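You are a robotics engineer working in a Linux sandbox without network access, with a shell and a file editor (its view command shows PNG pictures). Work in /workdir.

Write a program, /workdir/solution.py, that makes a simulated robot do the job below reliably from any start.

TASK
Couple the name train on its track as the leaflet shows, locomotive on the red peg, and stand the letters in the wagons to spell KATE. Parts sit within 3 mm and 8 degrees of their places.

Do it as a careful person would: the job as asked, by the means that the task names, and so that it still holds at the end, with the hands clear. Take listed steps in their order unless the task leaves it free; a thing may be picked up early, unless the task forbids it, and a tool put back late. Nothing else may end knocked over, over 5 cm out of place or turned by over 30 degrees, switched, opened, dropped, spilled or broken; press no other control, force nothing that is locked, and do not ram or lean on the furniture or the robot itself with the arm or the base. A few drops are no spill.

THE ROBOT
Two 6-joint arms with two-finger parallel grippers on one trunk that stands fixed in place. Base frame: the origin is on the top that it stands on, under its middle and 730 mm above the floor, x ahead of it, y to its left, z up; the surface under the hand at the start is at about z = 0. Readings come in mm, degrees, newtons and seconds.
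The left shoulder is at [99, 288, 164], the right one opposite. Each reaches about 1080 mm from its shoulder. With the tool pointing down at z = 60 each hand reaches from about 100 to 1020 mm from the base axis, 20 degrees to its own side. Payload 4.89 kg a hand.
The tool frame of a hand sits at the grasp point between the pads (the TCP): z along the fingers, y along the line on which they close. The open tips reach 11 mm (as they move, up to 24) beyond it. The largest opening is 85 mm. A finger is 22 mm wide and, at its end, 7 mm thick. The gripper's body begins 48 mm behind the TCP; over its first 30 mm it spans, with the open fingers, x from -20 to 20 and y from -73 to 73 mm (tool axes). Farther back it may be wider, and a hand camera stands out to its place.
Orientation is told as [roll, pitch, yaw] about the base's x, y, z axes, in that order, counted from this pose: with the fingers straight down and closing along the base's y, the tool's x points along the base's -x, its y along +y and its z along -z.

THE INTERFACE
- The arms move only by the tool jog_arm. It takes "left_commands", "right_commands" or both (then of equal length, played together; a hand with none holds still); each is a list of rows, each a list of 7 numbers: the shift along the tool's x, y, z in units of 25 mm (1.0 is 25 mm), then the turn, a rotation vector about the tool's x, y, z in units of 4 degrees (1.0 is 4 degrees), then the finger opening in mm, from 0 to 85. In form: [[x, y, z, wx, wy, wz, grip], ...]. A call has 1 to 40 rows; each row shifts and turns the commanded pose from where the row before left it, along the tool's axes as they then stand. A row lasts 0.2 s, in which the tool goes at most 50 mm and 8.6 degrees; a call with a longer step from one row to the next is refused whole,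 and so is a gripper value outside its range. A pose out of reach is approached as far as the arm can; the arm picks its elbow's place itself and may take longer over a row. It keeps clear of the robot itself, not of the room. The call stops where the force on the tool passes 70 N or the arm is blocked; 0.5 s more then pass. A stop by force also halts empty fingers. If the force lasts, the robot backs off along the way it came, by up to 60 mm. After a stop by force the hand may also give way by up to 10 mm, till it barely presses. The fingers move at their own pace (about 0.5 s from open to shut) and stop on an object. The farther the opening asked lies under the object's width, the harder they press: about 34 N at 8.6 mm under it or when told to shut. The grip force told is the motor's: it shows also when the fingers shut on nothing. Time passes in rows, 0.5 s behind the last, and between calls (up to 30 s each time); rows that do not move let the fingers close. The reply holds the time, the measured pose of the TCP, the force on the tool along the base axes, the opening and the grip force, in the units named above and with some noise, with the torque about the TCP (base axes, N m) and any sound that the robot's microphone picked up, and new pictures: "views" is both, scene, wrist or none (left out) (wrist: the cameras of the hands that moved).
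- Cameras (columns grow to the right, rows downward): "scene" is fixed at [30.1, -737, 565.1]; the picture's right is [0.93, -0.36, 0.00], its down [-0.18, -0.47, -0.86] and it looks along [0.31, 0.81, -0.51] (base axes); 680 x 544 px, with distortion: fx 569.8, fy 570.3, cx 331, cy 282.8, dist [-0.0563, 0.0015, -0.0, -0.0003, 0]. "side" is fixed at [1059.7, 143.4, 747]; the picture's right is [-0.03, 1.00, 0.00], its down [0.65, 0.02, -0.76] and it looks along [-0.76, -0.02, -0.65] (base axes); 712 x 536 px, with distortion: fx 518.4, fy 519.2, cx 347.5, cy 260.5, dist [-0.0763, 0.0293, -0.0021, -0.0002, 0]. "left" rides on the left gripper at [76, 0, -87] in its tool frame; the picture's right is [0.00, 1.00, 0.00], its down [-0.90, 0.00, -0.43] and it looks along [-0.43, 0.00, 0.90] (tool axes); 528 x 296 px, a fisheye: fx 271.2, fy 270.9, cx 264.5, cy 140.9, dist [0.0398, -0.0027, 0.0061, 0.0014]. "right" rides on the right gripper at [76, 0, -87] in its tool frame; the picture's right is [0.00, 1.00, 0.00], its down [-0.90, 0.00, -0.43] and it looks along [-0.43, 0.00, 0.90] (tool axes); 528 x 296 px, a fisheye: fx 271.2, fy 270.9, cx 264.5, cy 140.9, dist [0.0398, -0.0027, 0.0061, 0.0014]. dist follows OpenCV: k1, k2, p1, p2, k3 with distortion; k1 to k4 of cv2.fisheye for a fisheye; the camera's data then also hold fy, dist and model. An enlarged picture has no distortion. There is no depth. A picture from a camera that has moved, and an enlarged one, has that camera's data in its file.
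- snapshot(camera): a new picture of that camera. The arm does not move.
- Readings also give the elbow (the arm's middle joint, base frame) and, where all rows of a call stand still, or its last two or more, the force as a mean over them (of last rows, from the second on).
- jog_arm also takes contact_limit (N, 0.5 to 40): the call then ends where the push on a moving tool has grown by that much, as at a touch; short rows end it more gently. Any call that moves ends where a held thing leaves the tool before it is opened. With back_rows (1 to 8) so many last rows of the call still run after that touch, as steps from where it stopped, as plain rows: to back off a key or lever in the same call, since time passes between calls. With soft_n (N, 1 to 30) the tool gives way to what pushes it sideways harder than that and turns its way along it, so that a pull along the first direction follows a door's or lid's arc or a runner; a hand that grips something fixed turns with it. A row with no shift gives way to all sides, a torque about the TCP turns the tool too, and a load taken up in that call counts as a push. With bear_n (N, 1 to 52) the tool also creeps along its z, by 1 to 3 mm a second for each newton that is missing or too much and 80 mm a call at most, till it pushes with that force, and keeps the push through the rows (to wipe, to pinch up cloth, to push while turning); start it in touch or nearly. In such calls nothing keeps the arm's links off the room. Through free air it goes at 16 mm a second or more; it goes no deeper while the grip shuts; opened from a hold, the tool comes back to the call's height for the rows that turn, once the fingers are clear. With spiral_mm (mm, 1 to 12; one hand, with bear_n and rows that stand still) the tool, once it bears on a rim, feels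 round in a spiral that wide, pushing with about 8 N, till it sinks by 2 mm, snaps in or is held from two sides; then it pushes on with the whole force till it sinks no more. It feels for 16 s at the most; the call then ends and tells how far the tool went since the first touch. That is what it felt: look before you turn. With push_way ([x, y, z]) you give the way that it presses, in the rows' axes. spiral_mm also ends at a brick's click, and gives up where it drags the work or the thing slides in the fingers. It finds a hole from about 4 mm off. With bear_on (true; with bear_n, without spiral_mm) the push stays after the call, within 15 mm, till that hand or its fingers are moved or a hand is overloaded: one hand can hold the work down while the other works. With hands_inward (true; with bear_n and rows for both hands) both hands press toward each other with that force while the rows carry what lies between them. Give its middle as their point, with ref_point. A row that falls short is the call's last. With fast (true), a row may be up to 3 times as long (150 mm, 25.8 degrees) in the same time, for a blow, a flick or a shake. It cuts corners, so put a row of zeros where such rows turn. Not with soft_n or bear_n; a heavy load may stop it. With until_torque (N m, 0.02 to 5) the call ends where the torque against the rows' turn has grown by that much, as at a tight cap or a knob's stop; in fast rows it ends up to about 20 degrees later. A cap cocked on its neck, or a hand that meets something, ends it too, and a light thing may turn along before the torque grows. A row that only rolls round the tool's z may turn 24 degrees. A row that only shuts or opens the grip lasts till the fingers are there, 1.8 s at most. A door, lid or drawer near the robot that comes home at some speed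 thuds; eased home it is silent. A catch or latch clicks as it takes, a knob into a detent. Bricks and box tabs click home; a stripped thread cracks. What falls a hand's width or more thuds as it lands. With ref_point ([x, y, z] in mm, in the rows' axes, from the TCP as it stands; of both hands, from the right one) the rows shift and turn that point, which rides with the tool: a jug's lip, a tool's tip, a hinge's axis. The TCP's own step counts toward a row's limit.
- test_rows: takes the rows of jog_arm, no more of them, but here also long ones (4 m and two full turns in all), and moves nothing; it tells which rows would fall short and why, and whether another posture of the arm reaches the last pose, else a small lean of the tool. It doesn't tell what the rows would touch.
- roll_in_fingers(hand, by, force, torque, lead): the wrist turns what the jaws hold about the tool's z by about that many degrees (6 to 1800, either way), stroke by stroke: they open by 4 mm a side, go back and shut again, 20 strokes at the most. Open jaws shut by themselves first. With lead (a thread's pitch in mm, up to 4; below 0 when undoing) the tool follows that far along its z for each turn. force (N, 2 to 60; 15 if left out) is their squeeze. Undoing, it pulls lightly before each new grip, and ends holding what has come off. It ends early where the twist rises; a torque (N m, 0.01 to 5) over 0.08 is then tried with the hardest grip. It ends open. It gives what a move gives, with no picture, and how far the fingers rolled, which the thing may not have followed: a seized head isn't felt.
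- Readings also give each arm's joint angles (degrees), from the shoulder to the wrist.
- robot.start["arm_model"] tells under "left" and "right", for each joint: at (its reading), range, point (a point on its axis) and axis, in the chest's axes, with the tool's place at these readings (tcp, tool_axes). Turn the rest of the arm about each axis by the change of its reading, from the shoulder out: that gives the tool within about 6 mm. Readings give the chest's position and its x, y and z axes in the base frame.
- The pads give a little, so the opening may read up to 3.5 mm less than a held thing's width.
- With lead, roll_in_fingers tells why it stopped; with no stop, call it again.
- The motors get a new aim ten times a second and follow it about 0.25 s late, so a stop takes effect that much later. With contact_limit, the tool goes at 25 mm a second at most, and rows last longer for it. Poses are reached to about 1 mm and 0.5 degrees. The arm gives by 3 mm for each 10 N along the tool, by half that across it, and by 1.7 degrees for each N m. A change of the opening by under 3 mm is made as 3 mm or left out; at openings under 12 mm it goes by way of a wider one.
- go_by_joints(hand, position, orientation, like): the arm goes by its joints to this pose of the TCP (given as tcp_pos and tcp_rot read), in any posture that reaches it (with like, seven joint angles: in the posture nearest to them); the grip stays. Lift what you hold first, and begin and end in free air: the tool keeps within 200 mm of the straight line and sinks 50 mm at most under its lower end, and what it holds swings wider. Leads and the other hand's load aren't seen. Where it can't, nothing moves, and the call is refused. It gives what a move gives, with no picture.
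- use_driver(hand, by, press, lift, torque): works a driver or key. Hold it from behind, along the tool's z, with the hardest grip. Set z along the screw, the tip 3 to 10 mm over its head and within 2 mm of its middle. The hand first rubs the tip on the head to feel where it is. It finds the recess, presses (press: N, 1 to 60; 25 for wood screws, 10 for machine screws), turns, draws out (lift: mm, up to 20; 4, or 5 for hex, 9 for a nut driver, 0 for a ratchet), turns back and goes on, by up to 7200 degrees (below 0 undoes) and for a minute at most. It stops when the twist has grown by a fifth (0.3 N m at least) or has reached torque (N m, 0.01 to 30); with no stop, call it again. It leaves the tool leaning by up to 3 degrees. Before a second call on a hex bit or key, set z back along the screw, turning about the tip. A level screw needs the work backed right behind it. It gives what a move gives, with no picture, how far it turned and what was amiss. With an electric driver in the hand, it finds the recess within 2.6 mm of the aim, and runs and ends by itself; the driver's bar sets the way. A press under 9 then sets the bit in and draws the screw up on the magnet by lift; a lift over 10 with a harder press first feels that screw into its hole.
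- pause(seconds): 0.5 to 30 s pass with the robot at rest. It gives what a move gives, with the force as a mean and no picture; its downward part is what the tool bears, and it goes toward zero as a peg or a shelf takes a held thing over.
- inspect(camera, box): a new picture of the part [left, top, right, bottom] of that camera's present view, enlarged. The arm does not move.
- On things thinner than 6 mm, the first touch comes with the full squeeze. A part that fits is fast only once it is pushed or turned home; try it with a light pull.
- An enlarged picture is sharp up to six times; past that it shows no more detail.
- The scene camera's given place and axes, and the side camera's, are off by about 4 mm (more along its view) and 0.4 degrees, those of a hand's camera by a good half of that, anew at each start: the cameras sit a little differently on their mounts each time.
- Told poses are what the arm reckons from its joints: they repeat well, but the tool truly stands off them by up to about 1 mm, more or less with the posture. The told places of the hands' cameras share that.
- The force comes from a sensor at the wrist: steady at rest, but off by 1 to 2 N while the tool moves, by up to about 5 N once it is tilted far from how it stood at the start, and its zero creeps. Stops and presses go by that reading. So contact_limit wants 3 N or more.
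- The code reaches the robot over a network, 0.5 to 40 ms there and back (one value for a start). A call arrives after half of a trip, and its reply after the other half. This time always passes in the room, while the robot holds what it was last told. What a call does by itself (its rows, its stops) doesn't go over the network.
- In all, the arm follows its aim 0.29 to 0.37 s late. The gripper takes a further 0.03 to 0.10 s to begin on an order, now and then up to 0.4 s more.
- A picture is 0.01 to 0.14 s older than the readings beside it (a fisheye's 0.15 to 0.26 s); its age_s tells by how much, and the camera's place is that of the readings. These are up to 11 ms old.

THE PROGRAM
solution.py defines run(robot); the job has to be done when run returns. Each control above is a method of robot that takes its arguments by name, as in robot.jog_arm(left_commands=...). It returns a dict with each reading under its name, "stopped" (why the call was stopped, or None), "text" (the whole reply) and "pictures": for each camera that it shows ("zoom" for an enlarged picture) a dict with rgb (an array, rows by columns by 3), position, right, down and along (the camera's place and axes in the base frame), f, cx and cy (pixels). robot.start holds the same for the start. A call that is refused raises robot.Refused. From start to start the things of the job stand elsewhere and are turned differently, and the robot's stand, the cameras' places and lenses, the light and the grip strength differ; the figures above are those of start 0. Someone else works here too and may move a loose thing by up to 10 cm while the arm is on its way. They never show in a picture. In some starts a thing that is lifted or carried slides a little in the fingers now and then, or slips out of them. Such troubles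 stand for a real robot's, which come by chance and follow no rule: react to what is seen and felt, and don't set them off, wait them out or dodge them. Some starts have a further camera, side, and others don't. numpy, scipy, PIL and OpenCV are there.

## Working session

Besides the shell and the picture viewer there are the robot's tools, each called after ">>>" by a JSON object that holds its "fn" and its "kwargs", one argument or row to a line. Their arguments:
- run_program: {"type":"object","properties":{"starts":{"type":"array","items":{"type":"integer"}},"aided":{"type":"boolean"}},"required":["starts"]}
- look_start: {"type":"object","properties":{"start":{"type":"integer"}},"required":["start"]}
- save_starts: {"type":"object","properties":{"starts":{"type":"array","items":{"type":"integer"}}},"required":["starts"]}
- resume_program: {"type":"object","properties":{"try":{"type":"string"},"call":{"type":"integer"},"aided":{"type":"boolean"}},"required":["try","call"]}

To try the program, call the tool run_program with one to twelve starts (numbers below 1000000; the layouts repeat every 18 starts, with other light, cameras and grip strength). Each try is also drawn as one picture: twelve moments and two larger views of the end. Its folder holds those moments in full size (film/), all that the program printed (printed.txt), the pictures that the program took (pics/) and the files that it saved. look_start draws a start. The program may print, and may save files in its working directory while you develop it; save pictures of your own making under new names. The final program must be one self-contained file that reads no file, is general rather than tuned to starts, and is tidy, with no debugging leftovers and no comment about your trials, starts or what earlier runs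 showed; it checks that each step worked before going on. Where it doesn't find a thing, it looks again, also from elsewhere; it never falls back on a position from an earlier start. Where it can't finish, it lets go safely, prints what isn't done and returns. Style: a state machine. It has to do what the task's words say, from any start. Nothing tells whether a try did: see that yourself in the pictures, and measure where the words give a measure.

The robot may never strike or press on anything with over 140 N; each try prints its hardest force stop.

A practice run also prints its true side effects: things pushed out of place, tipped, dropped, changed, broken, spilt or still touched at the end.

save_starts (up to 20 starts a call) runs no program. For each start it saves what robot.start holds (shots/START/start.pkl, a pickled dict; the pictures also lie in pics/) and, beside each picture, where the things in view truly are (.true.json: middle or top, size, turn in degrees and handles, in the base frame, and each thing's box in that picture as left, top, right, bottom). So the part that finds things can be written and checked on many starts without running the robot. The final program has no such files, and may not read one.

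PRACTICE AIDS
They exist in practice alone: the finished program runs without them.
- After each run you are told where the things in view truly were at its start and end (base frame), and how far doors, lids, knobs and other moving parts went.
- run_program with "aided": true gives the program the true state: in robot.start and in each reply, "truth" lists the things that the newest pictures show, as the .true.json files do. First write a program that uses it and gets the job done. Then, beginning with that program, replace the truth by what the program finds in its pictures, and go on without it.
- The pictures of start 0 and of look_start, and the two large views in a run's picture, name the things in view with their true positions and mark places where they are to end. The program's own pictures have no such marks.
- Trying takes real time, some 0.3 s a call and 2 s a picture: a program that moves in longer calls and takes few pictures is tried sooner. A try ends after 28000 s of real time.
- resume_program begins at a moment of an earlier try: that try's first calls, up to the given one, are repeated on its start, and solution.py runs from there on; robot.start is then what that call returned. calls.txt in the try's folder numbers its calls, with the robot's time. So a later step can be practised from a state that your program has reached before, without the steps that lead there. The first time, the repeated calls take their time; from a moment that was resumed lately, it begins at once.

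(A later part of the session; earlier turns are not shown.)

```bash
cd /workdir; cat src/a_geometry.py src/b_parts.py
```

```text
"""Builds the name train: the locomotive on the red peg, four wagons behind it, then K, A, T and E.

Every part is found by fitting a model of its edges and colours to pictures of the hand cameras.
A state machine takes one part after the other from where it lies to its place, and looks at the
result of each step before it goes on. Lengths are in mm; a pose is a 4 x 4 matrix.
"""
import contextlib
import functools
import itertools
from collections import Counter
from dataclasses import dataclass

import cv2
import numpy as np
from numpy.lib.stride_tricks import sliding_window_view
from numpy.linalg import inv as inverse
from scipy.linalg import block_diag
from scipy.optimize import least_squares
from scipy.spatial import ConvexHull
from scipy.spatial.distance import cdist
from scipy.spatial.transform import Rotation

X, Y, Z = np.eye(3)

# Of each colour: its hue, how far the hue may be off, and its least saturation.
COLOURS = {'red': (2, 14, 0.55), 'wood': (37, 12, 0.3), 'yellow': (50, 14, 0.52), 'green': (124, 26, 0.28),
           'teal': (182, 18, 0.4), 'blue': (219, 16, 0.45), 'purple': (270, 22, 0.28), 'pink': (343, 17, 0.22)}
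PAINTS = ['white', 'black', *COLOURS]


# ---------------------------------------------------------------------------------- geometry

def unit(v):
    v = np.asarray(v, float)
    return v / np.maximum(np.linalg.norm(v, axis=-1, keepdims=True), 1e-9)


def turn(axis, degrees):
    return cv2.Rodrigues(unit(axis) * np.radians(degrees))[0]


def swing(a, b):
    """The least rotation that takes direction a to direction b."""
    axis = np.cross(a, b)
    return turn(axis if np.linalg.norm(axis) > 1e-6 else X, angle_between(a, b))


def angle_between(a, b):
    return np.degrees(np.arccos(np.clip(unit(a) @ unit(b), -1, 1)))


def pose(position=(0, 0, 0), rotation=np.eye(3)):
    result = np.eye(4)
    result[:3, :3], result[:3, 3] = rotation, position
    return result


def apply(p, points):
    return np.asarray(points, float) @ p[:3, :3].T + p[:3, 3]


def shifted(p, shift):
    return pose(p[:3, 3] + shift, p[:3, :3])


def from_twist(twist):
    """The pose given by a shift in mm and a rotation vector in degrees."""
    return pose(twist[:3], cv2.Rodrigues(np.radians(twist[3:]))[0])


def to_twist(p):
    return np.concatenate([p[:3, 3], Rotation.from_matrix(p[:3, :3]).as_rotvec(degrees=True)])


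def gap(a, b):
    """How far two poses are apart, in mm and in degrees."""
    cosine = ((a[:3, :3] * b[:3, :3]).sum() - 1) / 2
    return np.linalg.norm(a[:3, 3] - b[:3, 3]), np.degrees(np.arccos(min(max(cosine, -1), 1)))


def within(a, b, distance, angle):
    return np.all(np.less_equal(gap(a, b), (distance, angle)))


def nudged(p, twist, pivot):
    """The pose shifted along the base axes and turned about the pivot."""
    return pose(pivot) @ from_twist(twist) @ pose(-pivot) @ p


def offset_of(p, origin, pivot):
    """The twist by which nudged takes origin to p."""
    return to_twist(pose(-pivot) @ p @ inverse(origin) @ pose(pivot))


def box(xs, ys, zs):
    return np.array(list(itertools.product(xs, ys, zs)), float)


def lathe(axis, centre, profile, sides=20):
    """Corners of a round body about axis 0, 1 or 2; the profile lists (height, radius)."""
    angles = np.arange(sides) * 2 * np.pi / sides
    points = [(r * np.cos(a), r * np.sin(a), h) for h, r in profile for a in angles]
    return np.roll(points, axis - 2, axis=1) + centre


def beads(a, b, radius, count):
    """A row of balls (x, y, z, radius) from a to b."""
    balls = np.full((count, 4), float(radius))
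    balls[:, :3] = a + np.outer(np.arange(count) / (count - 1), np.subtract(b, a))
    return balls


class Solid:
    """A convex body of one paint, less any convex hollows."""

    def __init__(self, paint, corners, *hollows):
        self.paint = paint
        self.hulls = [ConvexHull(points) for points in (corners, *hollows)]
        self.planes = [np.unique(hull.equations.round(6), axis=0) for hull in self.hulls]
        self.middle = (corners.min(0) + corners.max(0)) / 2
        self.radius = np.linalg.norm(corners - self.middle, axis=1).max()

    def distance(self, points):
        """About how far points are outside the body, rather too little; below zero inside."""
        body, *hollows = [points @ p[:, :3].T + p[:, 3] for p in self.planes]
        most, slant = body.max(1, keepdims=True), (self.planes[0][body.argmax(1), :3] @ self.planes[0][:, :3].T)
        beyond = ((body - slant * most) / np.sqrt(np.maximum(1 - slant ** 2, 1e-3))).max(1)
        outside = np.where(most[:, 0] > 0, np.hypot(most[:, 0], beyond.clip(0)), most[:, 0])
        return np.max([outside] + [-hollow.max(1) for hollow in hollows], axis=0)

    def blocks(self, points, eye):
        """Whether the lines from these points to the eye pass through the body."""
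        def span(planes, grown):
            slope = (eye - points) @ planes[:, :3].T
            slope[np.abs(slope) < 1e-9] = 1e-9
            reach = (grown - points @ planes[:, :3].T - planes[:, 3]) / slope
            return np.where(slope < 0, reach, 0).max(1).clip(0), np.where(slope > 0, reach, 1).min(1).clip(max=1)

        enter, leave = span(self.planes[0], -0.08)
        blocked = leave > enter
        for planes in self.planes[1:]:
            hollow_enter, hollow_leave = span(planes, 0.08)
            blocked &= (hollow_enter > enter) | (hollow_leave < leave)
        return blocked


class Body:
    """Several solids that stand in the way of hands and of sight."""

    def __init__(self, solids):
        self.solids = solids
        self.corners = np.vstack([s.hulls[0].points for s in solids])
        self.middle = (self.corners.min(0) + self.corners.max(0)) / 2
        self.radius = np.linalg.norm(self.corners - self.middle, axis=1).max()

    def distance(self, points):
        return np.min([s.distance(points) for s in self.solids], axis=0)

    def hides(self, points, eye):
        def passing(part):
            offsets = part.middle - points
            return (offsets ** 2).sum(1) - (offsets * rays).sum(1) ** 2 < part.radius ** 2

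        rays = unit(eye - points)
        hidden = np.zeros(len(points), bool)
        for solid in self.solids if passing(self).any() else ():
            near = passing(solid) & ~hidden
            if near.any():
                hidden[near] = solid.blocks(points[near], eye)
        return hidden


class Shape(Body):
    """A body with points along its edges and on its skin, by which it is known in a picture.

    It is searched for by what lies within extent of its landmark; rests lists the directions that
    can point up when it lies at rest.
    """

    def __init__(self, solids, spacing, rests, landmark=None, extent=None):
        super().__init__(solids)
        self.rests = unit(rests)
        self.landmark = self.middle if landmark is None else np.array(landmark, float)
        self.extent = extent or self.radius
        self.sample_edges(spacing)
        self.sample_skin(2 * spacing)
        self.sketches = {}

    def sample_edges(self, spacing):
        rows = []
        for hull in (hull for solid in self.solids for hull in solid.hulls):
            normals = hull.equations[:, :3]
            for face, neighbours in enumerate(hull.neighbors):
                for corner, other in enumerate(neighbours):
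                    if other > face and normals[face] @ normals[other] < 0.9999:
                        a, b = hull.points[np.delete(hull.simplices[face], corner)]
                        count = max(1, round(np.linalg.norm(b - a) / spacing))
                        weight = np.linalg.norm(b - a) / count / spacing
                        rows += [np.r_[a + (b - a) * (i + 0.5) / count, unit(b - a), normals[face], normals[other], weight]
                                 for i in range(count)]
        rows = np.array(rows)
        points, tangents, first, second = np.split(rows[:, :12], 4, axis=1)
        sharp = (first * second).sum(1) < 0.7
        across = np.cross(tangents, first)
        filled = np.mean([self.distance(points + 0.2 * (np.cos(a) * first + np.sin(a) * across)) < 0
                          for a in (np.arange(24) + 0.5) * np.pi / 12], axis=0)
        real = (filled > 0.05) & (filled < 0.95) & np.where(sharp, np.abs(filled - 0.5) > 0.07, filled < 0.6)
        self.edges, self.tangents, self.weights = points[real], tangents[real], rows[real, 12]
        self.faces, self.sharp = (first[real], second[real]), sharp[real]

    def sample_skin(self, spacing):
        random = np.random.default_rng(0)
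        rows, paints = [], []
        for solid in self.solids:
            hull = solid.hulls[0]
            triangles = hull.points[hull.simplices]
            areas = np.linalg.norm(np.cross(*(triangles[:, 1:] - triangles[:, :1]).swapaxes(0, 1)), axis=1)
            faces = random.choice(len(areas), int(hull.area / spacing ** 2) + 1, p=areas / areas.sum())
            shares = random.dirichlet(np.ones(3), len(faces))
            rows.append(np.c_[np.einsum('ij,ijk->ik', shares, triangles[faces]), hull.equations[faces, :3]])
            paints += [PAINTS.index(solid.paint)] * len(faces)
        rows = np.vstack(rows)
        outside = np.abs(self.distance(rows[:, :3])) < 0.01
        self.skin, self.normals, self.paints = rows[outside, :3], rows[outside, 3:], np.array(paints)[outside]

    def edges_from(self, eye):
        """Indices of the edge points that show from this place."""
        facing = [((eye - self.edges) * normals).sum(1) > 0 for normals in self.faces]
        edges = np.flatnonzero(self.sharp | (facing[0] != facing[1]))
        return edges[~self.hides(self.edges[edges], eye)]

    def sketch_from(self, direction):
        """Indices of a few evenly spread edge and skin points that show from this direction, a tuple."""
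        def pick(indices, points, weights, count):
            total = np.cumsum(weights * (np.linalg.norm(points - self.landmark, axis=1) <= self.extent))
            return indices[np.searchsorted(total, np.linspace(0.005, 0.995, count) * total[-1])]

        if direction not in self.sketches:
            ray = unit(np.add(direction, 0.02))
            eye = self.landmark + 8 * self.extent * ray
            edges, skin = self.edges_from(eye), np.flatnonzero(self.normals @ ray > 0)
            skin = skin[~self.hides(self.skin[skin], eye)]
            breadths = self.weights[edges] * np.linalg.norm(np.cross(self.tangents[edges], ray), axis=1)
            self.sketches[direction] = (pick(edges, self.edges[edges], breadths, 110),
                                        pick(skin, self.skin[skin], self.normals[skin] @ ray, 50))
        return self.sketches[direction]


# ------------------------------------------------------------------------------------- parts
# A part's x runs toward the tail of the train, as the name reads; z is up from its underside.

WORD = 'KATE'
TWO_FACED = 'AT'
TRACK_PEG = -165.0
GROOVE_FLOOR = 10.6
SLOT_FLOOR = 21.0
HITCH = {'locomotive': 41.0, 'wagon': 31.0}
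BOARD_HEIGHT = 12.0
LETTER_PAINTS = {'K': 'red', 'A': 'yellow', 'T': 'green', 'E': 'purple', 'L': 'teal', 'N': 'pink'}


def peg(paint, x, base):
    return Solid(paint, lathe(2, (x, 0, base), [(0, 3), (8.9, 3), (10.4, 1.5)]))


def running_gear(paint, hitch, axles):
    """The ring in front, the tongue with its peg behind, and the wheels."""
    solids = [Solid(paint, lathe(2, (-hitch, 0, 0), [(12.6, 6.9), (16.6, 6.9)]),
                    lathe(2, (-hitch, 0, 0), [(12.59, 3.55), (16.61, 3.55)])),
              Solid(paint, box((5.8 - hitch, 9 - hitch), (-4, 4), (12.6, 16.6))),
              Solid(paint, box((hitch - 9, hitch + 5), (-5, 5), (8.4, 11.9))), peg(paint, hitch, 11.9)]
    for x, side in itertools.product(axles, (-1, 1)):
        centre = (x, 16.5 * side, 9)
        solids += [Solid('black', lathe(1, centre, [(-2.3, 7), (-1.1, 8.95), (1.1, 8.95), (2.3, 7)], 16)),
                   Solid(paint, lathe(1, centre, [(0, 3.15), (2.55 * side, 3.15)], 12))]
    return solids


def wagon_shape():
    body = Solid('white', box((-23, 23), (-13, 13), (8.4, 30)), box((-15.43, 15.43), (-4.35, 4.35), (SLOT_FLOOR, 30.01)))
    return Shape([body] + running_gear('white', HITCH['wagon'], (-14, 14)), 1.2, [Z, Y - 0.3 * Z, -Y - 0.3 * Z, -Z])


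def locomotive_shape():
    return Shape([Solid('blue', box((-33, 33), (-13, 13), (8.4, 19.2))),
                  Solid('blue', box((7.3, 31.9), (-12.8, 12.8), (18, 55))),
                  Solid('blue', lathe(0, (0, 0, 30), [(-32.3, 9), (-29.3, 11.6), (8, 11.6)], 24)),
                  Solid('black', box((5.1, 32.9), (-13.9, 13.9), (54.7, 57))),
                  Solid('black', lathe(2, (-21.2, 0, 0), [(38, 3.95), (56.1, 6.1)])),
                  Solid('white', box((12.9, 26.3), (-13.1, 13.1), (38, 49.4)))]
                 + running_gear('blue', HITCH['locomotive'], (-22, 0, 22)), 1.5, [Z, Y - 0.1 * Z, -Y - 0.1 * Z, -Z])


def letter_shape(letter):
    """A foot that fits a slot, and strokes given by their left and right ends below and above."""
    strokes = {'K': [(9, -17, -9, 51, -17, -9), (9, 7, 17, 32, -8.5, 1.5), (26, -16.3, -6.3, 51, 7, 17)],
               'A': [(9, -17, -8.5, 51, -4, 4), (9, 8.5, 17, 51, -4, 4), (17.3, -8, 8, 24.4, -8, 8)],
               'T': [(8, -4.5, 4.5, 50, -4.5, 4.5), (43, -17, 17, 51, -17, 17)],
               'E': [(9, -15, -7, 51, -15, -7), (9, -15, 15, 17, -15, 15), (26, -15, 10, 34, -15, 10),
                     (43, -15, 15, 51, -15, 15)],
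               'L': [(9, -15, -7, 51, -15, -7), (9, -15, 15, 17, -15, 15)],
               'N': [(9, -17, -9, 51, -17, -9), (9, 9, 17, 51, 9, 17), (9, 8, 17, 51, -17, -8)]}[letter]
    pieces = [np.vstack([box((-15, 15), (-4, 4), (1, 9)), box((-14, 14), (-3, 3), (0,))])]
    pieces += [np.vstack([box(s[1:3], (-4, 4), s[:1]), box(s[4:], (-4, 4), s[3:4])]) for s in strokes]
    return Shape([Solid(LETTER_PAINTS[letter], piece) for piece in pieces], 0.9, [Z, Y, -Y])


def track_shape():
    grooves = [box((-158, 174), (13.4 * side, 19.7 * side), (GROOVE_FLOOR, 13.61)) for side in (-1, 1)]
    return Shape([Solid('wood', box((-180, 180), (-35, 35), (1.5, 13.6)), *grooves),
                  Solid('red', box((-175.9, -160.1), (-7.9, 7.9), (12, 22.6))), peg('red', TRACK_PEG, 22.6)],
                 1.8, [Z], landmark=(TRACK_PEG, 0, 22.6), extent=110)


def leaflet_shape():
    """The sheet with the stand behind it, as one wedge on its front edge."""
    return Shape([Solid('white', np.vstack([box((-210, 210), (0, 193), (0,)), box((-210, 210), (153,), (264,))]))], 10, [Z])


SHAPES = {'wagon': wagon_shape(), 'locomotive': locomotive_shape(), 'track': track_shape(), 'leaflet': leaflet_shape(),
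          **{letter: letter_shape(letter) for letter in LETTER_PAINTS}}


class Thing:
    """Something on the table as last seen: how well it matched, what share of it showed, its pose's spread."""

    def __init__(self, kind, where, shape=None):
        self.kind, self.pose, self.shape = kind, where, shape or SHAPES[kind]
        self.merit, self.shown, self.spread = 0.0, 0.0, None

    @property
    def middle(self):
        return apply(self.pose, self.shape.middle)

    @property
    def landmark(self):
        return apply(self.pose, self.shape.landmark)

    @property
    def corners(self):
        return apply(self.pose, self.shape.corners)

    @property
    def tilt(self):
        return angle_between(self.pose[:3, 2], Z)

    @property
    def heading(self):
        return np.degrees(np.arctan2(self.pose[1, 0], self.pose[0, 0]))

    @property
    def balls(self):
        """Small balls along its edges."""
        return np.insert(apply(self.pose, self.shape.edges[::25]), 3, 2.0, axis=1)

    def half_turned(self):
        """Its pose with the two ends exchanged."""
        return self.pose @ pose(rotation=turn(Z, 180))

    def hides(self, points, eye):
        back = inverse(self.pose)
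        return self.shape.hides(apply(back, points), apply(back, eye))

    def room_to(self, balls):
        """The least distance from these balls, up to 40 mm."""
        near = balls[np.linalg.norm(balls[:, :3] - self.middle, axis=1) < self.shape.radius + balls[:, 3] + 40]
        if not len(near):
            return 40.0
        return min(40.0, (self.shape.distance(apply(inverse(self.pose), near[:, :3])) - near[:, 3]).min())
```

```bash
cd /workdir; cat src/c_vision.py
```

```text
# ------------------------------------------------------------------------------------ vision
# A spread is the covariance of a twist about a thing's landmark: mm along, then degrees about, the base axes.

SLANTS = 12
GOOD_ENOUGH, PLAIN = 0.36, 0.42


def spread_of(slack, axes=np.eye(3)):
    """The spread of a pose that may be off by so much along and about these axes."""
    both = np.kron(np.eye(2), axes)
    return both @ np.diag(np.square(slack, dtype=float)) @ both.T


LOOSE = spread_of([20, 20, 8, 15, 15, 20])
LEVEL = spread_of([20, 20, 2, 0.3, 0.3, 10])
ARM_ERROR = spread_of([0.4, 0.4, 0.4, 0.1, 0.1, 0.1])


def ramp(values, low, high):
    return np.clip((values - low) / (high - low), 0, 1)


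def blur(image, sigma):
    return cv2.GaussianBlur(image, (0, 0), sigma, borderType=cv2.BORDER_REPLICATE)


def firmness(normals, lengths):
    """How much edge there is, with edges of a rare direction counting for more."""
    return np.sqrt(abs(np.linalg.det(normals.T * lengths @ normals + 0.03 * lengths.sum() * np.eye(2))))


@functools.cache
def resting_poses(kind):
    """Poses about the landmark: on each of its rests, turned all round, and a loose part also leaning."""
    shape = SHAPES[kind]
    leans = [np.eye(3)] + [turn(turn(Z, way) @ X, 20) for way in range(0, 360, 60) if kind != 'track']
    turns = [turn(Z, yaw) for yaw in range(0, 360, 2 if kind == 'track' else 12)]
    rotations = [yaw @ lean @ swing(up, Z) for up in shape.rests for lean in leans for yaw in turns]
    return np.array([pose(-rotation @ shape.landmark, rotation) for rotation in rotations])


class View:
    """One picture, with the pose of its camera and the things that may hide others in it."""

    def __init__(self, picture, camera, blockers=()):
        self.camera, self.eye, self.blockers = camera, camera[:3, 3], list(blockers)
        self.focus, self.centre = picture['f'], np.array([picture['cx'], picture['cy']])
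        self.image = blur(picture['rgb'].astype(np.float32), 0.8)
        self.size = np.array(self.image.shape[1::-1])
        self.brightness = blur(self.image.mean(2), 8) + 30
        self.paints = self.paint_maps()
        self.glare = ramp(np.median(self.image, axis=2), 225, 250)

    def paint_maps(self):
        """For each paint, how much each pixel looks like it, with the light's own colour taken out."""
        pixels = self.image[::4, ::4].reshape(-1, 3) + 1
        paleness = pixels.min(1) / pixels.max(1)
        greys = pixels[paleness >= np.percentile(paleness, 65)]
        balanced = blur(self.image, 0.8) / np.median(greys / greys.mean(1, keepdims=True), axis=0)
        hue, saturation, value = cv2.split(cv2.cvtColor(balanced, cv2.COLOR_RGB2HSV))
        around = cv2.blur(value, (121, 121)) + 1
        maps = [ramp(saturation, 0.4, 0.25) * ramp(value / around, 0.5, 1.1),
                ramp(saturation, 0.6, 0.4) * ramp(value / np.maximum(around, value.mean()), 0.85, 0.55)]
        for middle, spread, least in COLOURS.values():
            maps.append(ramp(np.abs((hue - middle + 180) % 360 - 180), 1.3 * spread, 0.7 * spread)
                        * ramp(saturation, least - 0.07, least + 0.04) * ramp(value, 10, 25))
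        return np.array(maps, np.float32)

    def project(self, points):
        local = apply(inverse(self.camera), points)
        return self.focus * local[..., :2] / np.maximum(local[..., 2:], 1) + self.centre

    def point_at(self, pixel, height):
        ray = self.camera[:3, :3] @ np.r_[(pixel - self.centre) / self.focus, 1]
        return self.eye + ray * (height - self.eye[2]) / min(ray[2], -0.05)

    def scale_at(self, point):
        """Pixels to the mm."""
        return self.focus / max((point - self.eye) @ self.camera[:3, 2], 1)

    def shows(self, points, but=None):
        pixels = self.project(points)
        shown = ((pixels > 3) & (pixels < self.size - 4)).all(1)
        for blocker in self.blockers:
            if blocker is not but and shown.any():
                shown[shown] = ~blocker.hides(points[shown], self.eye)
        return shown

    def sample(self, image, pixels):
        return cv2.remap(image, pixels.astype(np.float32), None, cv2.INTER_LINEAR, borderMode=cv2.BORDER_REPLICATE)

    def spots(self, kind, height):
        """Places at this height where the picture has the colours of such a thing, the likeliest first."""
        shape = SHAPES[kind]
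        scale = self.scale_at(self.point_at(self.size / 2, height))
        if kind == 'wagon':
            grey = self.image.min(2)
            relief = ramp(np.abs(blur(grey, scale) - blur(grey, 3 * scale)) / self.brightness, 0.02, 0.12)
            evidence, least = blur(relief * self.paints[:2].max(0), 11 * scale), 0.15
        else:
            paint = {'locomotive': 'blue', 'track': 'red', **LETTER_PAINTS}[kind]
            evidence, least = blur(self.paints[PAINTS.index(paint)], min(0.22 * shape.radius, 9) * scale), 0.12
        window = np.ones((int(30 * scale) | 1,) * 2, np.uint8)
        peaks = np.argwhere((evidence > least) & (evidence == cv2.dilate(evidence, window)))
        peaks = sorted(peaks, key=lambda peak: -evidence[tuple(peak)])[:10]
        return [point for point in (self.point_at(peak[::-1], height) for peak in peaks) if self.shows(point[None])[0]]

    def layers(self, corner, pitch, count):
        """A square cut from the picture: where it has edges of each slant, then each paint."""
        grid = corner + pitch * np.stack(np.meshgrid(np.arange(count), np.arange(count)), axis=-1)
        patch = self.sample(blur(self.image, 0.4 * pitch), grid) / self.sample(self.brightness, grid)[..., None]
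        down, right = np.gradient(patch, axis=(0, 1))
        xx, yy, xy = (right * right).sum(2), (down * down).sum(2), (right * down).sum(2)
        strength, slant = ramp(np.sqrt(xx + yy), 0.02, 0.14) ** 0.7, np.arctan2(2 * xy, xx - yy)
        edges = [strength * ramp(np.cos(slant - 2 * np.pi * i / SLANTS), 0.3, 0.9) for i in range(SLANTS)]
        edges = [blur(cv2.dilate(layer.astype(np.float32), np.ones((2, 2))), 0.8) for layer in edges]
        layers = np.array(edges + [self.sample(paint, grid) for paint in self.paints])
        layers[:, ((grid < 0) | (grid > self.size - 1)).any(2)] = 0.3
        return (255 * layers).astype(np.uint8)

    def match(self, shape, poses, radius, count):
        """The few poses whose sketch suits the picture best when slid over the table by up to radius."""
        rotations, origins = np.asarray(poses)[:, :3, :3], np.asarray(poses)[:, :3, 3]
        places = rotations @ shape.landmark + origins
        scale = self.scale_at(places.mean(0))
        pitch = max(1.0, scale * shape.extent / 32)
        slide = int(radius * scale / pitch) + 1
        half = int((1.4 * shape.extent + np.ptp(places, axis=0).max() / 2) * scale / pitch) + slide
        corner = self.project(places.mean(0)) - half * pitch
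        windows = sliding_window_view(self.layers(corner, pitch, 2 * half + 1), (2 * slide + 1,) * 2, axis=(1, 2))

        directions = unit(np.einsum('nij,ni->nj', rotations, self.eye - places))
        edges, skin = map(np.array, zip(*(shape.sketch_from(tuple(key)) for key in np.round(4 * directions))))
        points = np.hstack([shape.edges[edges], shape.skin[skin], shape.edges[edges] + shape.tangents[edges]])
        pixels, ahead = np.split(self.project(points @ rotations.swapaxes(1, 2) + origins[:, None]), [-edges.shape[1]], axis=1)
        along = ahead - pixels[:, :edges.shape[1]]
        slants = np.round(np.arctan2(along[..., 0], -along[..., 1]) * SLANTS / np.pi).astype(int) % SLANTS
        layers = np.hstack([slants, SLANTS + shape.paints[skin]])
        cells = np.clip(np.round((pixels - corner) / pitch).astype(int) - slide, 0, windows.shape[1] - 1)
        scores = np.array([windows[layer, cell[:, 1], cell[:, 0]].sum(0, dtype=np.uint16).ravel() for layer, cell in zip(layers, cells)])
        centred = pixels - pixels.mean(1, keepdims=True)
        areas = np.linalg.det(centred.swapaxes(1, 2) @ centred)

        chosen = []
        for i in np.argsort(-(scores.max(1) * areas ** 0.05)):
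            slid = (np.array(divmod(scores[i].argmax(), 2 * slide + 1)[::-1]) - slide) * pitch
            p = shifted(poses[i], self.point_at(self.project(places[i]) + slid, places[i, 2]) - places[i])
            if not any(within(p, other, shape.extent / 8, 700 / shape.radius) for other in chosen):
                chosen.append(p)
            if len(chosen) == count:
                break
        return chosen

    def edge_offsets(self, pixels, normals, reach):
        """How far along each normal the nearest good edge lies, and how plain it is."""
        steps = np.arange(-reach - 2, reach + 3)
        lines = pixels[:, None] + steps[:, None] * normals[:, None]
        aside = normals[:, None, ::-1] * (1, -1)
        first, second = self.sample(self.image, lines + aside), self.sample(self.image, lines - aside)
        across = np.linalg.norm((first + second)[:, 2:] - (first + second)[:, :-2], axis=2) / 2
        along = np.linalg.norm(first - second, axis=2)[:, 2:-2]
        before, here, after = across[:, :-2], across[:, 1:-1], across[:, 2:]
        plain = ramp(here / self.sample(self.brightness, pixels[:, None]), 0.025, 0.12) * ramp(along / (here + 1e-3), 0.6, 0.3)
        plain *= (here >= before) & (here > after)
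        best = np.arange(len(pixels)), (plain * np.exp(-(steps[2:-2] / reach) ** 2)).argmax(1)
        bend = np.minimum(before[best] - 2 * here[best] + after[best], -1e-3)
        return steps[2:-2][best[1]] + np.clip(0.5 * (before[best] - after[best]) / bend, -1, 1), plain[best]

    def edge_terms(self, thing, edges):
        """Of edge points: their pixels and normals, how a twist moves them, and the length they stand for."""
        points = apply(thing.pose, thing.shape.edges[edges])
        pixels = self.project(points)
        along = self.project(points + thing.shape.tangents[edges] @ thing.pose[:3, :3].T) - pixels
        normals = unit(along[:, ::-1] * (1, -1))
        local = apply(inverse(self.camera), points)
        slopes = np.column_stack([normals, -(normals * local[:, :2]).sum(1) / local[:, 2]]) * self.focus / local[:, 2:]
        slopes = slopes @ self.camera[:3, :3].T
        lengths = thing.shape.weights[edges] * np.linalg.norm(along, axis=1) * local[:, 2] / self.focus
        return pixels, normals, np.hstack([slopes, np.radians(np.cross(points - thing.landmark, slopes))]), lengths

    def draw_on(self, thing, edges, reaches, start, spread):
        """Moves the thing so that these edges meet those of the picture; tells what share of them do."""
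        stiffness = inverse(spread)
        for reach in reaches:
            pixels, normals, slopes, lengths = self.edge_terms(thing, edges)
            offsets, plain = self.edge_offsets(pixels, normals, reach)
            weights = lengths * plain / (1 + (3 * offsets / reach) ** 2) / reach ** 2
            # Blur makes a thing seem a little larger or smaller, so that is given a term of its own.
            slopes = np.column_stack([slopes, slopes[:, :3] @ (thing.landmark - self.eye)])
            information = slopes.T @ (weights[:, None] * slopes) + block_diag(stiffness, 0.006 ** -2)
            pull = slopes.T @ (weights * offsets) - np.append(stiffness @ offset_of(thing.pose, start, thing.landmark), 0)
            thing.pose = nudged(thing.pose, np.linalg.solve(information, pull)[:6], thing.landmark)
        thing.spread = inverse(information)[:6, :6]
        return firmness(normals, lengths * plain * np.exp(-(offsets / 1.3) ** 2)) / (firmness(normals, lengths) + 0.1)

    def widest_reach(self, thing):
        return int(np.clip(0.1 * min(thing.shape.extent, 120) * self.scale_at(thing.landmark), 5, 16))

    def fit(self, known, spread, start=None):
        """The thing as this picture shows it, given that it lies within the spread of the start pose."""
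        start = known.pose if start is None else start
        thing = Thing(known.kind, start)
        widest = min(self.widest_reach(thing), 3 + int(2.5 * np.sqrt(spread.diagonal()[:3].max()) * self.scale_at(thing.landmark)))
        for reaches in ((widest, widest, widest * 2 // 3 + 1, widest // 2 + 2), (4, 3, 3, 3)):
            edges = thing.shape.edges_from(apply(inverse(thing.pose), self.eye))
            shown = self.shows(apply(thing.pose, thing.shape.edges[edges]), but=known)
            if shown.sum() < 25:
                return thing
            met = self.draw_on(thing, edges[shown], reaches, start, spread)
        thing.shown = shown.mean()
        thing.merit = met * self.likeness(thing, known)
        return thing

    def likeness(self, thing, known):
        """How well the picture has the thing's paints (or glare) on it, and not its colour around it."""
        shape = thing.shape
        skin = shape.sketch_from(tuple(np.round(4 * unit((self.eye - thing.landmark) @ thing.pose[:3, :3]))))[1]
        points = apply(thing.pose, shape.skin[skin])
        shown = self.shows(points, but=known)
        if not shown.any():
            return 1.0
        columns, rows = self.project(points[shown]).round().astype(int).T
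        painted = np.maximum(self.paints[shape.paints[skin][shown], rows, columns], 0.7 * self.glare[rows, columns]).mean()
        if thing.kind not in LETTER_PAINTS:
            return ramp(painted, 0.1, 0.6)
        covered = np.zeros(self.size[::-1], np.uint8)
        for solid in shape.solids:
            outline = self.project(apply(thing.pose, solid.hulls[0].points)).round().astype(np.int32)
            cv2.fillConvexPoly(covered, cv2.convexHull(outline), 1)
        outside = cv2.distanceTransform(1 - covered, cv2.DIST_L2, 3)
        colour = self.paints[shape.paints[0]]
        spilt = colour[(outside > 2) & (outside < 12 * self.scale_at(thing.middle))].sum()
        return ramp(painted, 0.1, 0.7) * (1 - spilt / (spilt + painted * covered.sum() + 1)) ** 2

    def find(self, known, poses, radius, spread, count=8):
        """The thing as best fitted near any of these poses."""
        trials = []
        for start in self.match(known.shape, poses, radius, count):
            thing = Thing(known.kind, start)
            edges = thing.shape.sketch_from(tuple(np.round(4 * unit((self.eye - thing.landmark) @ start[:3, :3]))))[0]
            widest = self.widest_reach(thing)
            trials.append((self.draw_on(thing, edges, (widest, widest // 2 + 2, 4, 3), start, spread / 2), thing.pose))
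        trials.sort(key=lambda trial: -trial[0])
        fits = [self.fit(known, spread, p) for met, p in trials[:4] if met >= 0.7 * trials[0][0]]
        return max(fits, key=lambda thing: thing.merit * min(1, thing.shown + 0.3))

    def discover(self, kind):
        """All things of this kind that show."""
        spread, radius, least = (LEVEL, 12, 0.15) if kind == 'track' else (LOOSE, 22, 0.6)
        spots = self.spots(kind, SHAPES[kind].landmark[2] + (0 if kind == 'track' else BOARD_HEIGHT / 2))
        things = [self.find(Thing(kind, None), pose(spot) @ resting_poses(kind), radius, spread) for spot in spots]
        for thing in things:
            thing.merit *= min(1, thing.shown + 0.7 - least)
        return [thing for thing in things if thing.merit > GOOD_ENOUGH and thing.shown > least]

    def clutter(self, spots, radius):
        """For each of these spots on the table that shows, how strong the edges are round it."""
        steps = np.arange(-radius, radius + 1, 1.5)
        square = box(steps, steps, (BOARD_HEIGHT / 2,)).reshape(len(steps), -1, 3)
        grey, strengths = np.log(self.image.mean(2) + 10), {}
        for spot in spots:
            points = square + (*spot, 0)
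            if self.shows(points[::12, ::12].reshape(-1, 3)).all():
                patch = blur(self.sample(grey, self.project(points)), 1.0)
                strengths[spot] = np.percentile(np.hypot(*np.gradient(patch)), 99)
        return strengths
```

```bash
cd /workdir; cat src/d_arm.py
```

```text
# -------------------------------------------------------------------------------------- arms

DOWN = np.diag([-1.0, 1.0, -1.0])
WIDE_OPEN = 85.0
LONGEST_ROW = (46.0, 8.2)


def finger_reach(width):
    """How far the finger tips stand beyond the TCP at this opening."""
    return np.sqrt(57.15 ** 2 - (width / 2 - 5) ** 2) - 32.3


def hand_body(width):
    """The gripper in its tool frame, for what it hides from its own camera."""
    inner, tip = width / 2, finger_reach(width)
    solids = [Solid(None, box((-38, 38), (-45, 45), (-150, -75))), Solid(None, box((-20, 20), (-35, 35), (-75, -48)))]
    for side in (-1, 1):
        joint = box((-15, 15), (inner + 2, inner + 28), (tip - 34,))
        pieces = (box((-11.5, 11.5), (inner, inner + 8), (tip - 39, tip + 0.7)),
                  np.vstack([box((-8, 8), (inner + 7, inner + 15), (tip - 4,)), joint]),
                  np.vstack([box((-20, 20), (5, 73), (-70,)), joint]))
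        solids += [Solid(None, piece * (1, side, 1)) for piece in pieces]
    return Body(solids)


@functools.cache
def finger_balls(width):
    """Balls that fill the two fingers, in the tool frame."""
    inner, tip = width / 2, finger_reach(width)
    finger = np.vstack([beads((-8, inner + 3.5, tip - back), (8, inner + 3.5, tip - back), 3.5, 4) for back in (3.3, 10, 18, 28)]
                       + [beads((-3, inner + 10, tip - back), (3, inner + 10, tip - back), radius, 2)
                          for back, radius in ((10, 5), (20, 7))]
                       + [beads((0, inner + 14, tip - 36), (0, inner / 3 + 38, -52), 16, 3)])
    return np.vstack([finger, finger * (1, -1, 1, 1)])


PALM_BALLS = np.vstack([beads((0, -45, -66), (0, 45, -66), 22, 5), beads((0, 0, -102), (0, 0, -135), 42, 2),
                        beads((-40, -8, -92), (-40, 8, -92), 18, 2), beads((-40, 0, -110), (60, 0, -110), 20, 2),
                        beads((83, -8, -99), (83, 8, -99), 21, 2)])


@dataclass
class Posture:
    """An arm at one tool pose: the balls that fill its fixed end, its forearm and its wrist."""
    root: np.ndarray
    forearm: np.ndarray
    wrist: np.ndarray
    stretch: float


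@dataclass
class Screen:
    """Balls that stand in the way of sight."""
    balls: np.ndarray

    def hides(self, points, eye):
        offsets = self.balls[:, :3] - eye
        along = (unit(points - eye) @ offsets.T).clip(0, np.linalg.norm(points - eye, axis=1, keepdims=True))
        nearest = unit(points - eye)[:, None] * along[..., None]
        return (np.linalg.norm(nearest - offsets, axis=2) < self.balls[:, 3]).any(1)


class Linkage:
    """The geometry of one arm, in the elbow-up posture that it starts in."""

    def __init__(self, start, side):
        model = start['arm_model'][side]
        foot, shoulder, _, elbow, bend, twist, _ = np.array(model['point']) + start['chest position']
        inward = unit(shoulder - foot)
        wrist = np.array(model['point'][6]) + start['chest position']
        tcp = np.array(model['tcp']) + start['chest position']
        self.sign = 1 if side == 'left' else -1
        self.foot = foot
        self.shoulder_offset = (shoulder - foot) @ inward
        self.wrist_offset = (twist - foot) @ inward
        self.upper = np.linalg.norm(np.cross(elbow - shoulder, inward))
        self.lower = np.linalg.norm(np.cross(bend - elbow, inward))
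        self.knuckle = (wrist - twist) @ unit(model['axis'][5]) * self.sign
        self.tool = (tcp - twist) @ np.array(model['tool_axes'][2])

    def axes(self, wrist, pointing):
        """The arm's forward and inward directions and the axis of its fifth joint."""
        x, y = (wrist - self.foot)[:2]
        heading = np.arctan2(y, x) + self.sign * np.arcsin(min(1, self.wrist_offset / np.hypot(x, y)))
        forward = np.array([np.cos(heading), np.sin(heading), 0])
        right = np.array([forward[1], -forward[0], 0])
        return forward, self.sign * right, unit(np.cross(right, pointing))

    def coordinates(self, tool):
        """A tool pose as the wrist's bearing, radius and height, the pointing direction and the spin."""
        wrist = tool[:3, 3] - self.tool * tool[:3, 2]
        fifth = self.axes(wrist, tool[:3, 2])[2]
        x, y = (wrist - self.foot)[:2]
        spin = np.arctan2(-fifth @ tool[:3, 1], -fifth @ tool[:3, 0])
        return np.r_[np.arctan2(y, x), np.hypot(x, y), wrist[2], tool[:3, 2], spin]

    def tool_pose(self, coordinates):
        bearing, radius, height, *pointing, spin = coordinates
        pointing = unit(pointing)
        wrist = np.r_[self.foot[:2] + radius * np.array([np.cos(bearing), np.sin(bearing)]), height]
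        fifth = self.axes(wrist, pointing)[2]
        x = np.sin(spin) * np.cross(pointing, fifth) - np.cos(spin) * fifth
        return pose(wrist + self.tool * pointing, np.c_[x, np.cross(pointing, x), pointing])

    def posture(self, tool):
        """The Posture for a tool pose, or None where the joints do not reach it."""
        pointing = tool[:3, 2]
        wrist = tool[:3, 3] - self.tool * pointing
        forward, inward, fifth = self.axes(wrist, pointing)
        twist = wrist - self.knuckle * fifth
        bend = twist - self.wrist_offset * inward
        out, up = (bend - self.foot) @ forward, bend[2] - self.foot[2]
        span = np.hypot(out, up)
        if (not 140 < span < self.upper + self.lower - 14 or (wrist - self.foot) @ forward < 60
                or abs(pointing @ inward) > 0.93 or fifth @ tool[:3, 0] > np.cos(np.radians(9))):
            return None
        rise = np.arctan2(up, out) + np.arccos((self.upper ** 2 + span ** 2 - self.lower ** 2) / (2 * self.upper * span))
        elbow = self.foot + self.upper * (np.cos(rise) * forward + np.sin(rise) * Z)
        side = self.shoulder_offset * inward
        root = [beads(self.foot * (1, 1, 0.1), self.foot * (1, 1, 0.4), 72, 2), beads(self.foot * (1, 1, 0.7), self.foot * (1, 1, 1.1), 62, 2),
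                beads(self.foot + side / 2, self.foot + side, 64, 2), beads(self.foot + side, elbow + side, 54, 9)]
        forearm = [beads(elbow + side, elbow, 60, 3), beads(elbow, bend, 42, 10)]
        wrists = [beads(bend - 15 * inward, twist, 42, 4), beads(twist - 15 * fifth, wrist, 42, 3),
                  beads(wrist - 15 * pointing, wrist + 80 * pointing, 42, 3)]
        return Posture(np.vstack(root), np.vstack(forearm), np.vstack(wrists), span / (self.upper + self.lower))

    def effort(self, start, end):
        """About how many rows the way from start to end takes."""
        change = np.abs(self.coordinates(end) - self.coordinates(start))
        return max(gap(start, end)[0] / LONGEST_ROW[0], np.degrees(change[[0, 3, 4, 5, 6]].sum()) / LONGEST_ROW[1])

    def route(self, start, end):
        """Tool poses from start to end that swing round the arm's foot and keep the last joint in range."""
        stations = np.linspace(self.coordinates(start), self.coordinates(end), int(4 * self.effort(start, end)) + 2)
        poses = [start, *map(self.tool_pose, stations[1:-1]), end]
        poses = [p for a, b in zip(poses, poses[1:]) for p in line(a, b)]
        kept = [start]
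        for here, following in zip(poses, poses[1:]):
            if not within(kept[-1], following, *LONGEST_ROW):
                kept.append(here)
        return kept[1:] + [end]


def carried(p, balls):
    return np.c_[apply(p, balls[:, :3]), balls[:, 3]]


def room_between(a, b):
    return (cdist(a[:, :3], b[:, :3]) - a[:, 3:] - b[:, 3]).min()


def line(start, end, step=35.0):
    """Poses along the straight way from start to end, at most step mm and 8 degrees apart."""
    twist = to_twist(inverse(start) @ end)
    count = int(max(np.linalg.norm(twist[:3]) / step, np.linalg.norm(twist[3:]) / 8)) + 1
    return [start @ from_twist(twist * (i + 1) / count) for i in range(count)]


def backed(tool, distance):
    return shifted(tool, -distance * tool[:3, 2])


class Mishap(Exception):
    """A step did not go as planned."""


class Hand:
    """One arm with its gripper and its camera; load is the thing it holds, at hold in the tool's frame."""

    def __init__(self, robot, side):
        self.robot, self.side = robot, side
        self.linkage = Linkage(robot.start, side)
        self.load = self.hold = None
        self.opening, self.offset = WIDE_OPEN, np.zeros(3)
        self.read(robot.start)
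        self.aim = self.tool
        self.lens = robot.start['pictures'][side]
        axes = Rotation.from_matrix(np.array([self.lens[name] for name in ('right', 'down', 'along')]).T).as_matrix()
        self.mount = inverse(self.tool) @ pose(self.lens['position'], axes)
        self.rest = pose((125, 150 * self.linkage.sign, 650), turn(Z, -50 * self.linkage.sign) @ DOWN)
        self.halfway = pose((310, 60 * self.linkage.sign, 240), DOWN)
        self.balls_at_rest = self.balls(self.rest)

    def read(self, reply):
        rotation = Rotation.from_euler('xyz', reply[self.side + '_tcp_rot'], degrees=True).as_matrix()
        self.tool = pose(reply[self.side + '_tcp_pos'] + self.offset, rotation @ DOWN)
        self.time = reply['time_s']
        self.width = float(np.clip(reply[self.side + '_gripper_width'], 0, WIDE_OPEN))
        if self.load:
            self.load.pose = self.tool @ self.hold

    def rows(self, path):
        twists = [to_twist(inverse(a) @ b) for a, b in zip([self.aim, *path], path)]
        return {self.side + '_commands': [[*map(float, twist / np.repeat([25, 4], 3)), float(self.opening)] for twist in twists]}

    def reaches(self, path):
        """Whether the robot says that it can follow this path."""
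        try:
            reply = self.robot.test_rows(**self.rows([path[i] for i in np.unique(np.linspace(0, len(path) - 1, 40).astype(int))]))
        except self.robot.Refused:
            return False
        return 'fall short' not in reply['text']

    def follow(self, path, **options):
        """Moves the tool along the path and lets it settle; tells whether it got to the end."""
        path = [*path, path[-1], path[-1]]
        for first in range(0, len(path), 40):
            stretch = path[first:first + 40]
            reply = self.robot.jog_arm(**self.rows(stretch), **options)
            self.read(reply)
            self.aim = stretch[-1] if within(stretch[-1], self.tool, 0.9, 0.5) and not reply['stopped'] else self.tool
            if reply['stopped'] or not within(stretch[-1], self.tool, 5, 3):
                return False
        return True

    def feel_to(self, goal, step, force=8.0):
        """Goes straight to the goal unless it touches something; tells how far short it ended."""
        self.follow(line(self.aim, goal, step), contact_limit=force)
        return np.linalg.norm(self.tool[:3, 3] - goal[:3, 3])

    def grip(self, opening):
        self.opening = opening
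        self.read(self.robot.jog_arm(**self.rows([self.aim])))

    def take(self, thing, hold):
        self.load, self.hold, thing.pose = thing, hold, self.tool @ hold

    def balls(self, tool):
        posture = self.linkage.posture(tool)
        balls = [carried(tool, np.vstack([finger_balls(round(self.width)), PALM_BALLS]))]
        return np.vstack(balls + ([posture.root, posture.forearm, posture.wrist] if posture else []))

    def aiming_at(self, target, direction, distance, over):
        """The tool pose from which the camera looks this way at the target; over turns the hand about."""
        right = unit(np.cross(Z, direction)) * (1 if over else -1)
        camera = pose(target - distance * direction, np.c_[right, np.cross(direction, right), direction])
        return camera @ pose(rotation=turn(X, -9)) @ inverse(self.mount)

    def view(self, target, radius, blockers):
        """An enlarged picture of what lies within this radius of the target."""
        local = apply(inverse(self.tool @ self.mount), target)
        size = np.array(self.lens['rgb'].shape[1::-1])
        half = int(np.clip(self.lens['f'] * np.arctan2(radius, np.linalg.norm(local)), 44, size[1] // 2))
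        middle = (self.lens['cx'], self.lens['cy']) + self.lens['f'] * np.radians(angle_between(local, Z)) * unit(local[:2])
        middle = np.clip(middle.round(), half, size - half)
        reply = self.robot.inspect(camera=self.side, box=[int(v) for v in (*(middle - half), *(middle + half))])
        own = Thing('hand', self.tool, hand_body(self.width))
        return View(reply['pictures']['zoom'], self.tool @ self.mount, [own, *blockers])

    def calibrate(self, track, looks):
        """Corrects the camera's mount so that these (camera pose, track as seen) agree; returns the track's pose.

        The arm's readings get an offset by which the red peg stays where it is known, so both arms agree on it.
        """
        def misfits(values):
            twist, place = values[:6], nudged(track.pose, values[6:], track.landmark)
            rows = [twist / np.repeat([2.5, 0.3], 3), np.r_[place[2, 3] / 0.6, place[:2, 2] / 0.002]]
            for camera, seen in looks:
                corrected = camera @ from_twist(twist) @ inverse(camera) @ seen.pose
                scale = np.linalg.cholesky(seen.spread + ARM_ERROR / 2)
                rows.append(np.linalg.solve(scale, offset_of(corrected, place, track.landmark)))
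            return np.concatenate(rows)

        values = least_squares(misfits, np.zeros(12), loss='soft_l1', f_scale=2.0).x
        self.mount = self.mount @ from_twist(values[:6])
        found = nudged(track.pose, values[6:], track.landmark)
        shift = np.r_[track.landmark[:2], track.shape.landmark[2]] - apply(found, track.shape.landmark)
        self.offset, self.aim, self.tool = self.offset + shift, shifted(self.aim, shift), shifted(self.tool, shift)
        return shifted(found, shift)


@dataclass(eq=False)
class Grasp:
    """A way to hold a part: the tool's pose in the part's frame, the width held, and how ill it is liked."""
    tool: np.ndarray
    width: float
    opening: float
    cost: float


# Each grip: the axis along which the fingers close, the width held, where the tips go, the way they point,
# by how much they may lean from that, and its cost. A part's first grip is the usual one; the slanting
# ones turn a part that has fallen over, and the rest only take it to where there is more room.
ASLANT, ANY_LEAN, SOME_LEAN = -Y - Z, (-15, 15, -28, 28), (-25, 25)
LETTER_ENDS = {'K': (34, 42.5), 'A': (24, 24), 'T': (34, 39.5), 'E': (30, 39.5)}
GRIPS = {
    'wagon': [(Y, 26, (0, 0, 19.5), -Z, ANY_LEAN, 0),
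              (X, 46, (0, 5, 25.5), ASLANT, (-4, -12), 5), (X, 73.9, (-1, -3.5, 15.5), Z - Y, (-10, 10), 5),
              (X, 46, (0, 7, 20), -Y, (), 8), (Z, 29.5, (0, 0, 15.2), -Y, SOME_LEAN, 8),
              (Y, 38, (0, 0, 17), Z, SOME_LEAN, 8), (X, 73.9, (-1, 0, 19), Z, (), 9)],
    'locomotive': [(Y, 23.2, (-7, 0, 21.5), -Z, (-15, -28), 0),
                   (X, 64.2, (-0.2, -1.5, 32), ASLANT, (-11, 11), 5), (X, 65, (0, -2.5, 45.5), Z - Y, (), 5),
                   (X, 64.2, (-0.2, -2, 36), -Y, (), 8), (Z, 57, (20, 0, 28.5), -Y, SOME_LEAN, 8),
                   (Y, 38, (0, 0, 18), Z, SOME_LEAN, 8)],
    **{letter: [(Y, 8, (0, 0, 20), -Z, ANY_LEAN, 0), (X, width, (0, 4.5, height), ASLANT, (), 5),
                (X, width, (0, -3, height + 11), -Y, (), 8), (Z, 51, (0, -3, 25.5), -Y, SOME_LEAN, 8)]
       for letter, (width, height) in LETTER_ENDS.items()}}


def grasps_of(kind):
    """A part's grips from either side, with each lean, with the camera either way, and opened wide or narrowly."""
    grasps = []
    for axis, width, tip, way, leans, cost in GRIPS[kind]:
        mirrors = [(1, 1, 1), (1, -1, 1)][:2 if way[1] else 1]
        for mirror, lean, sense in itertools.product(mirrors, (0, *leans), (1, -1)):
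            pointing = turn(axis, lean) @ unit(way) * mirror
            lifted = (tip - 9 * abs(np.sin(np.radians(lean))) * unit(way)) * mirror
            tool = pose(lifted - finger_reach(width) * pointing, np.c_[np.cross(sense * axis, pointing), sense * axis, pointing])
            unliked = 0 if cost else 3 * (sense < 0) if kind in HITCH else sense > 0
            grasps += [Grasp(tool, width, min(width + play, WIDE_OPEN), cost + abs(lean) / 12 + unliked + extra)
                       for play, extra in ((22, 0), (11, 1))]
    return grasps


GRASPS = {kind: grasps_of(kind) for kind in GRIPS}
```

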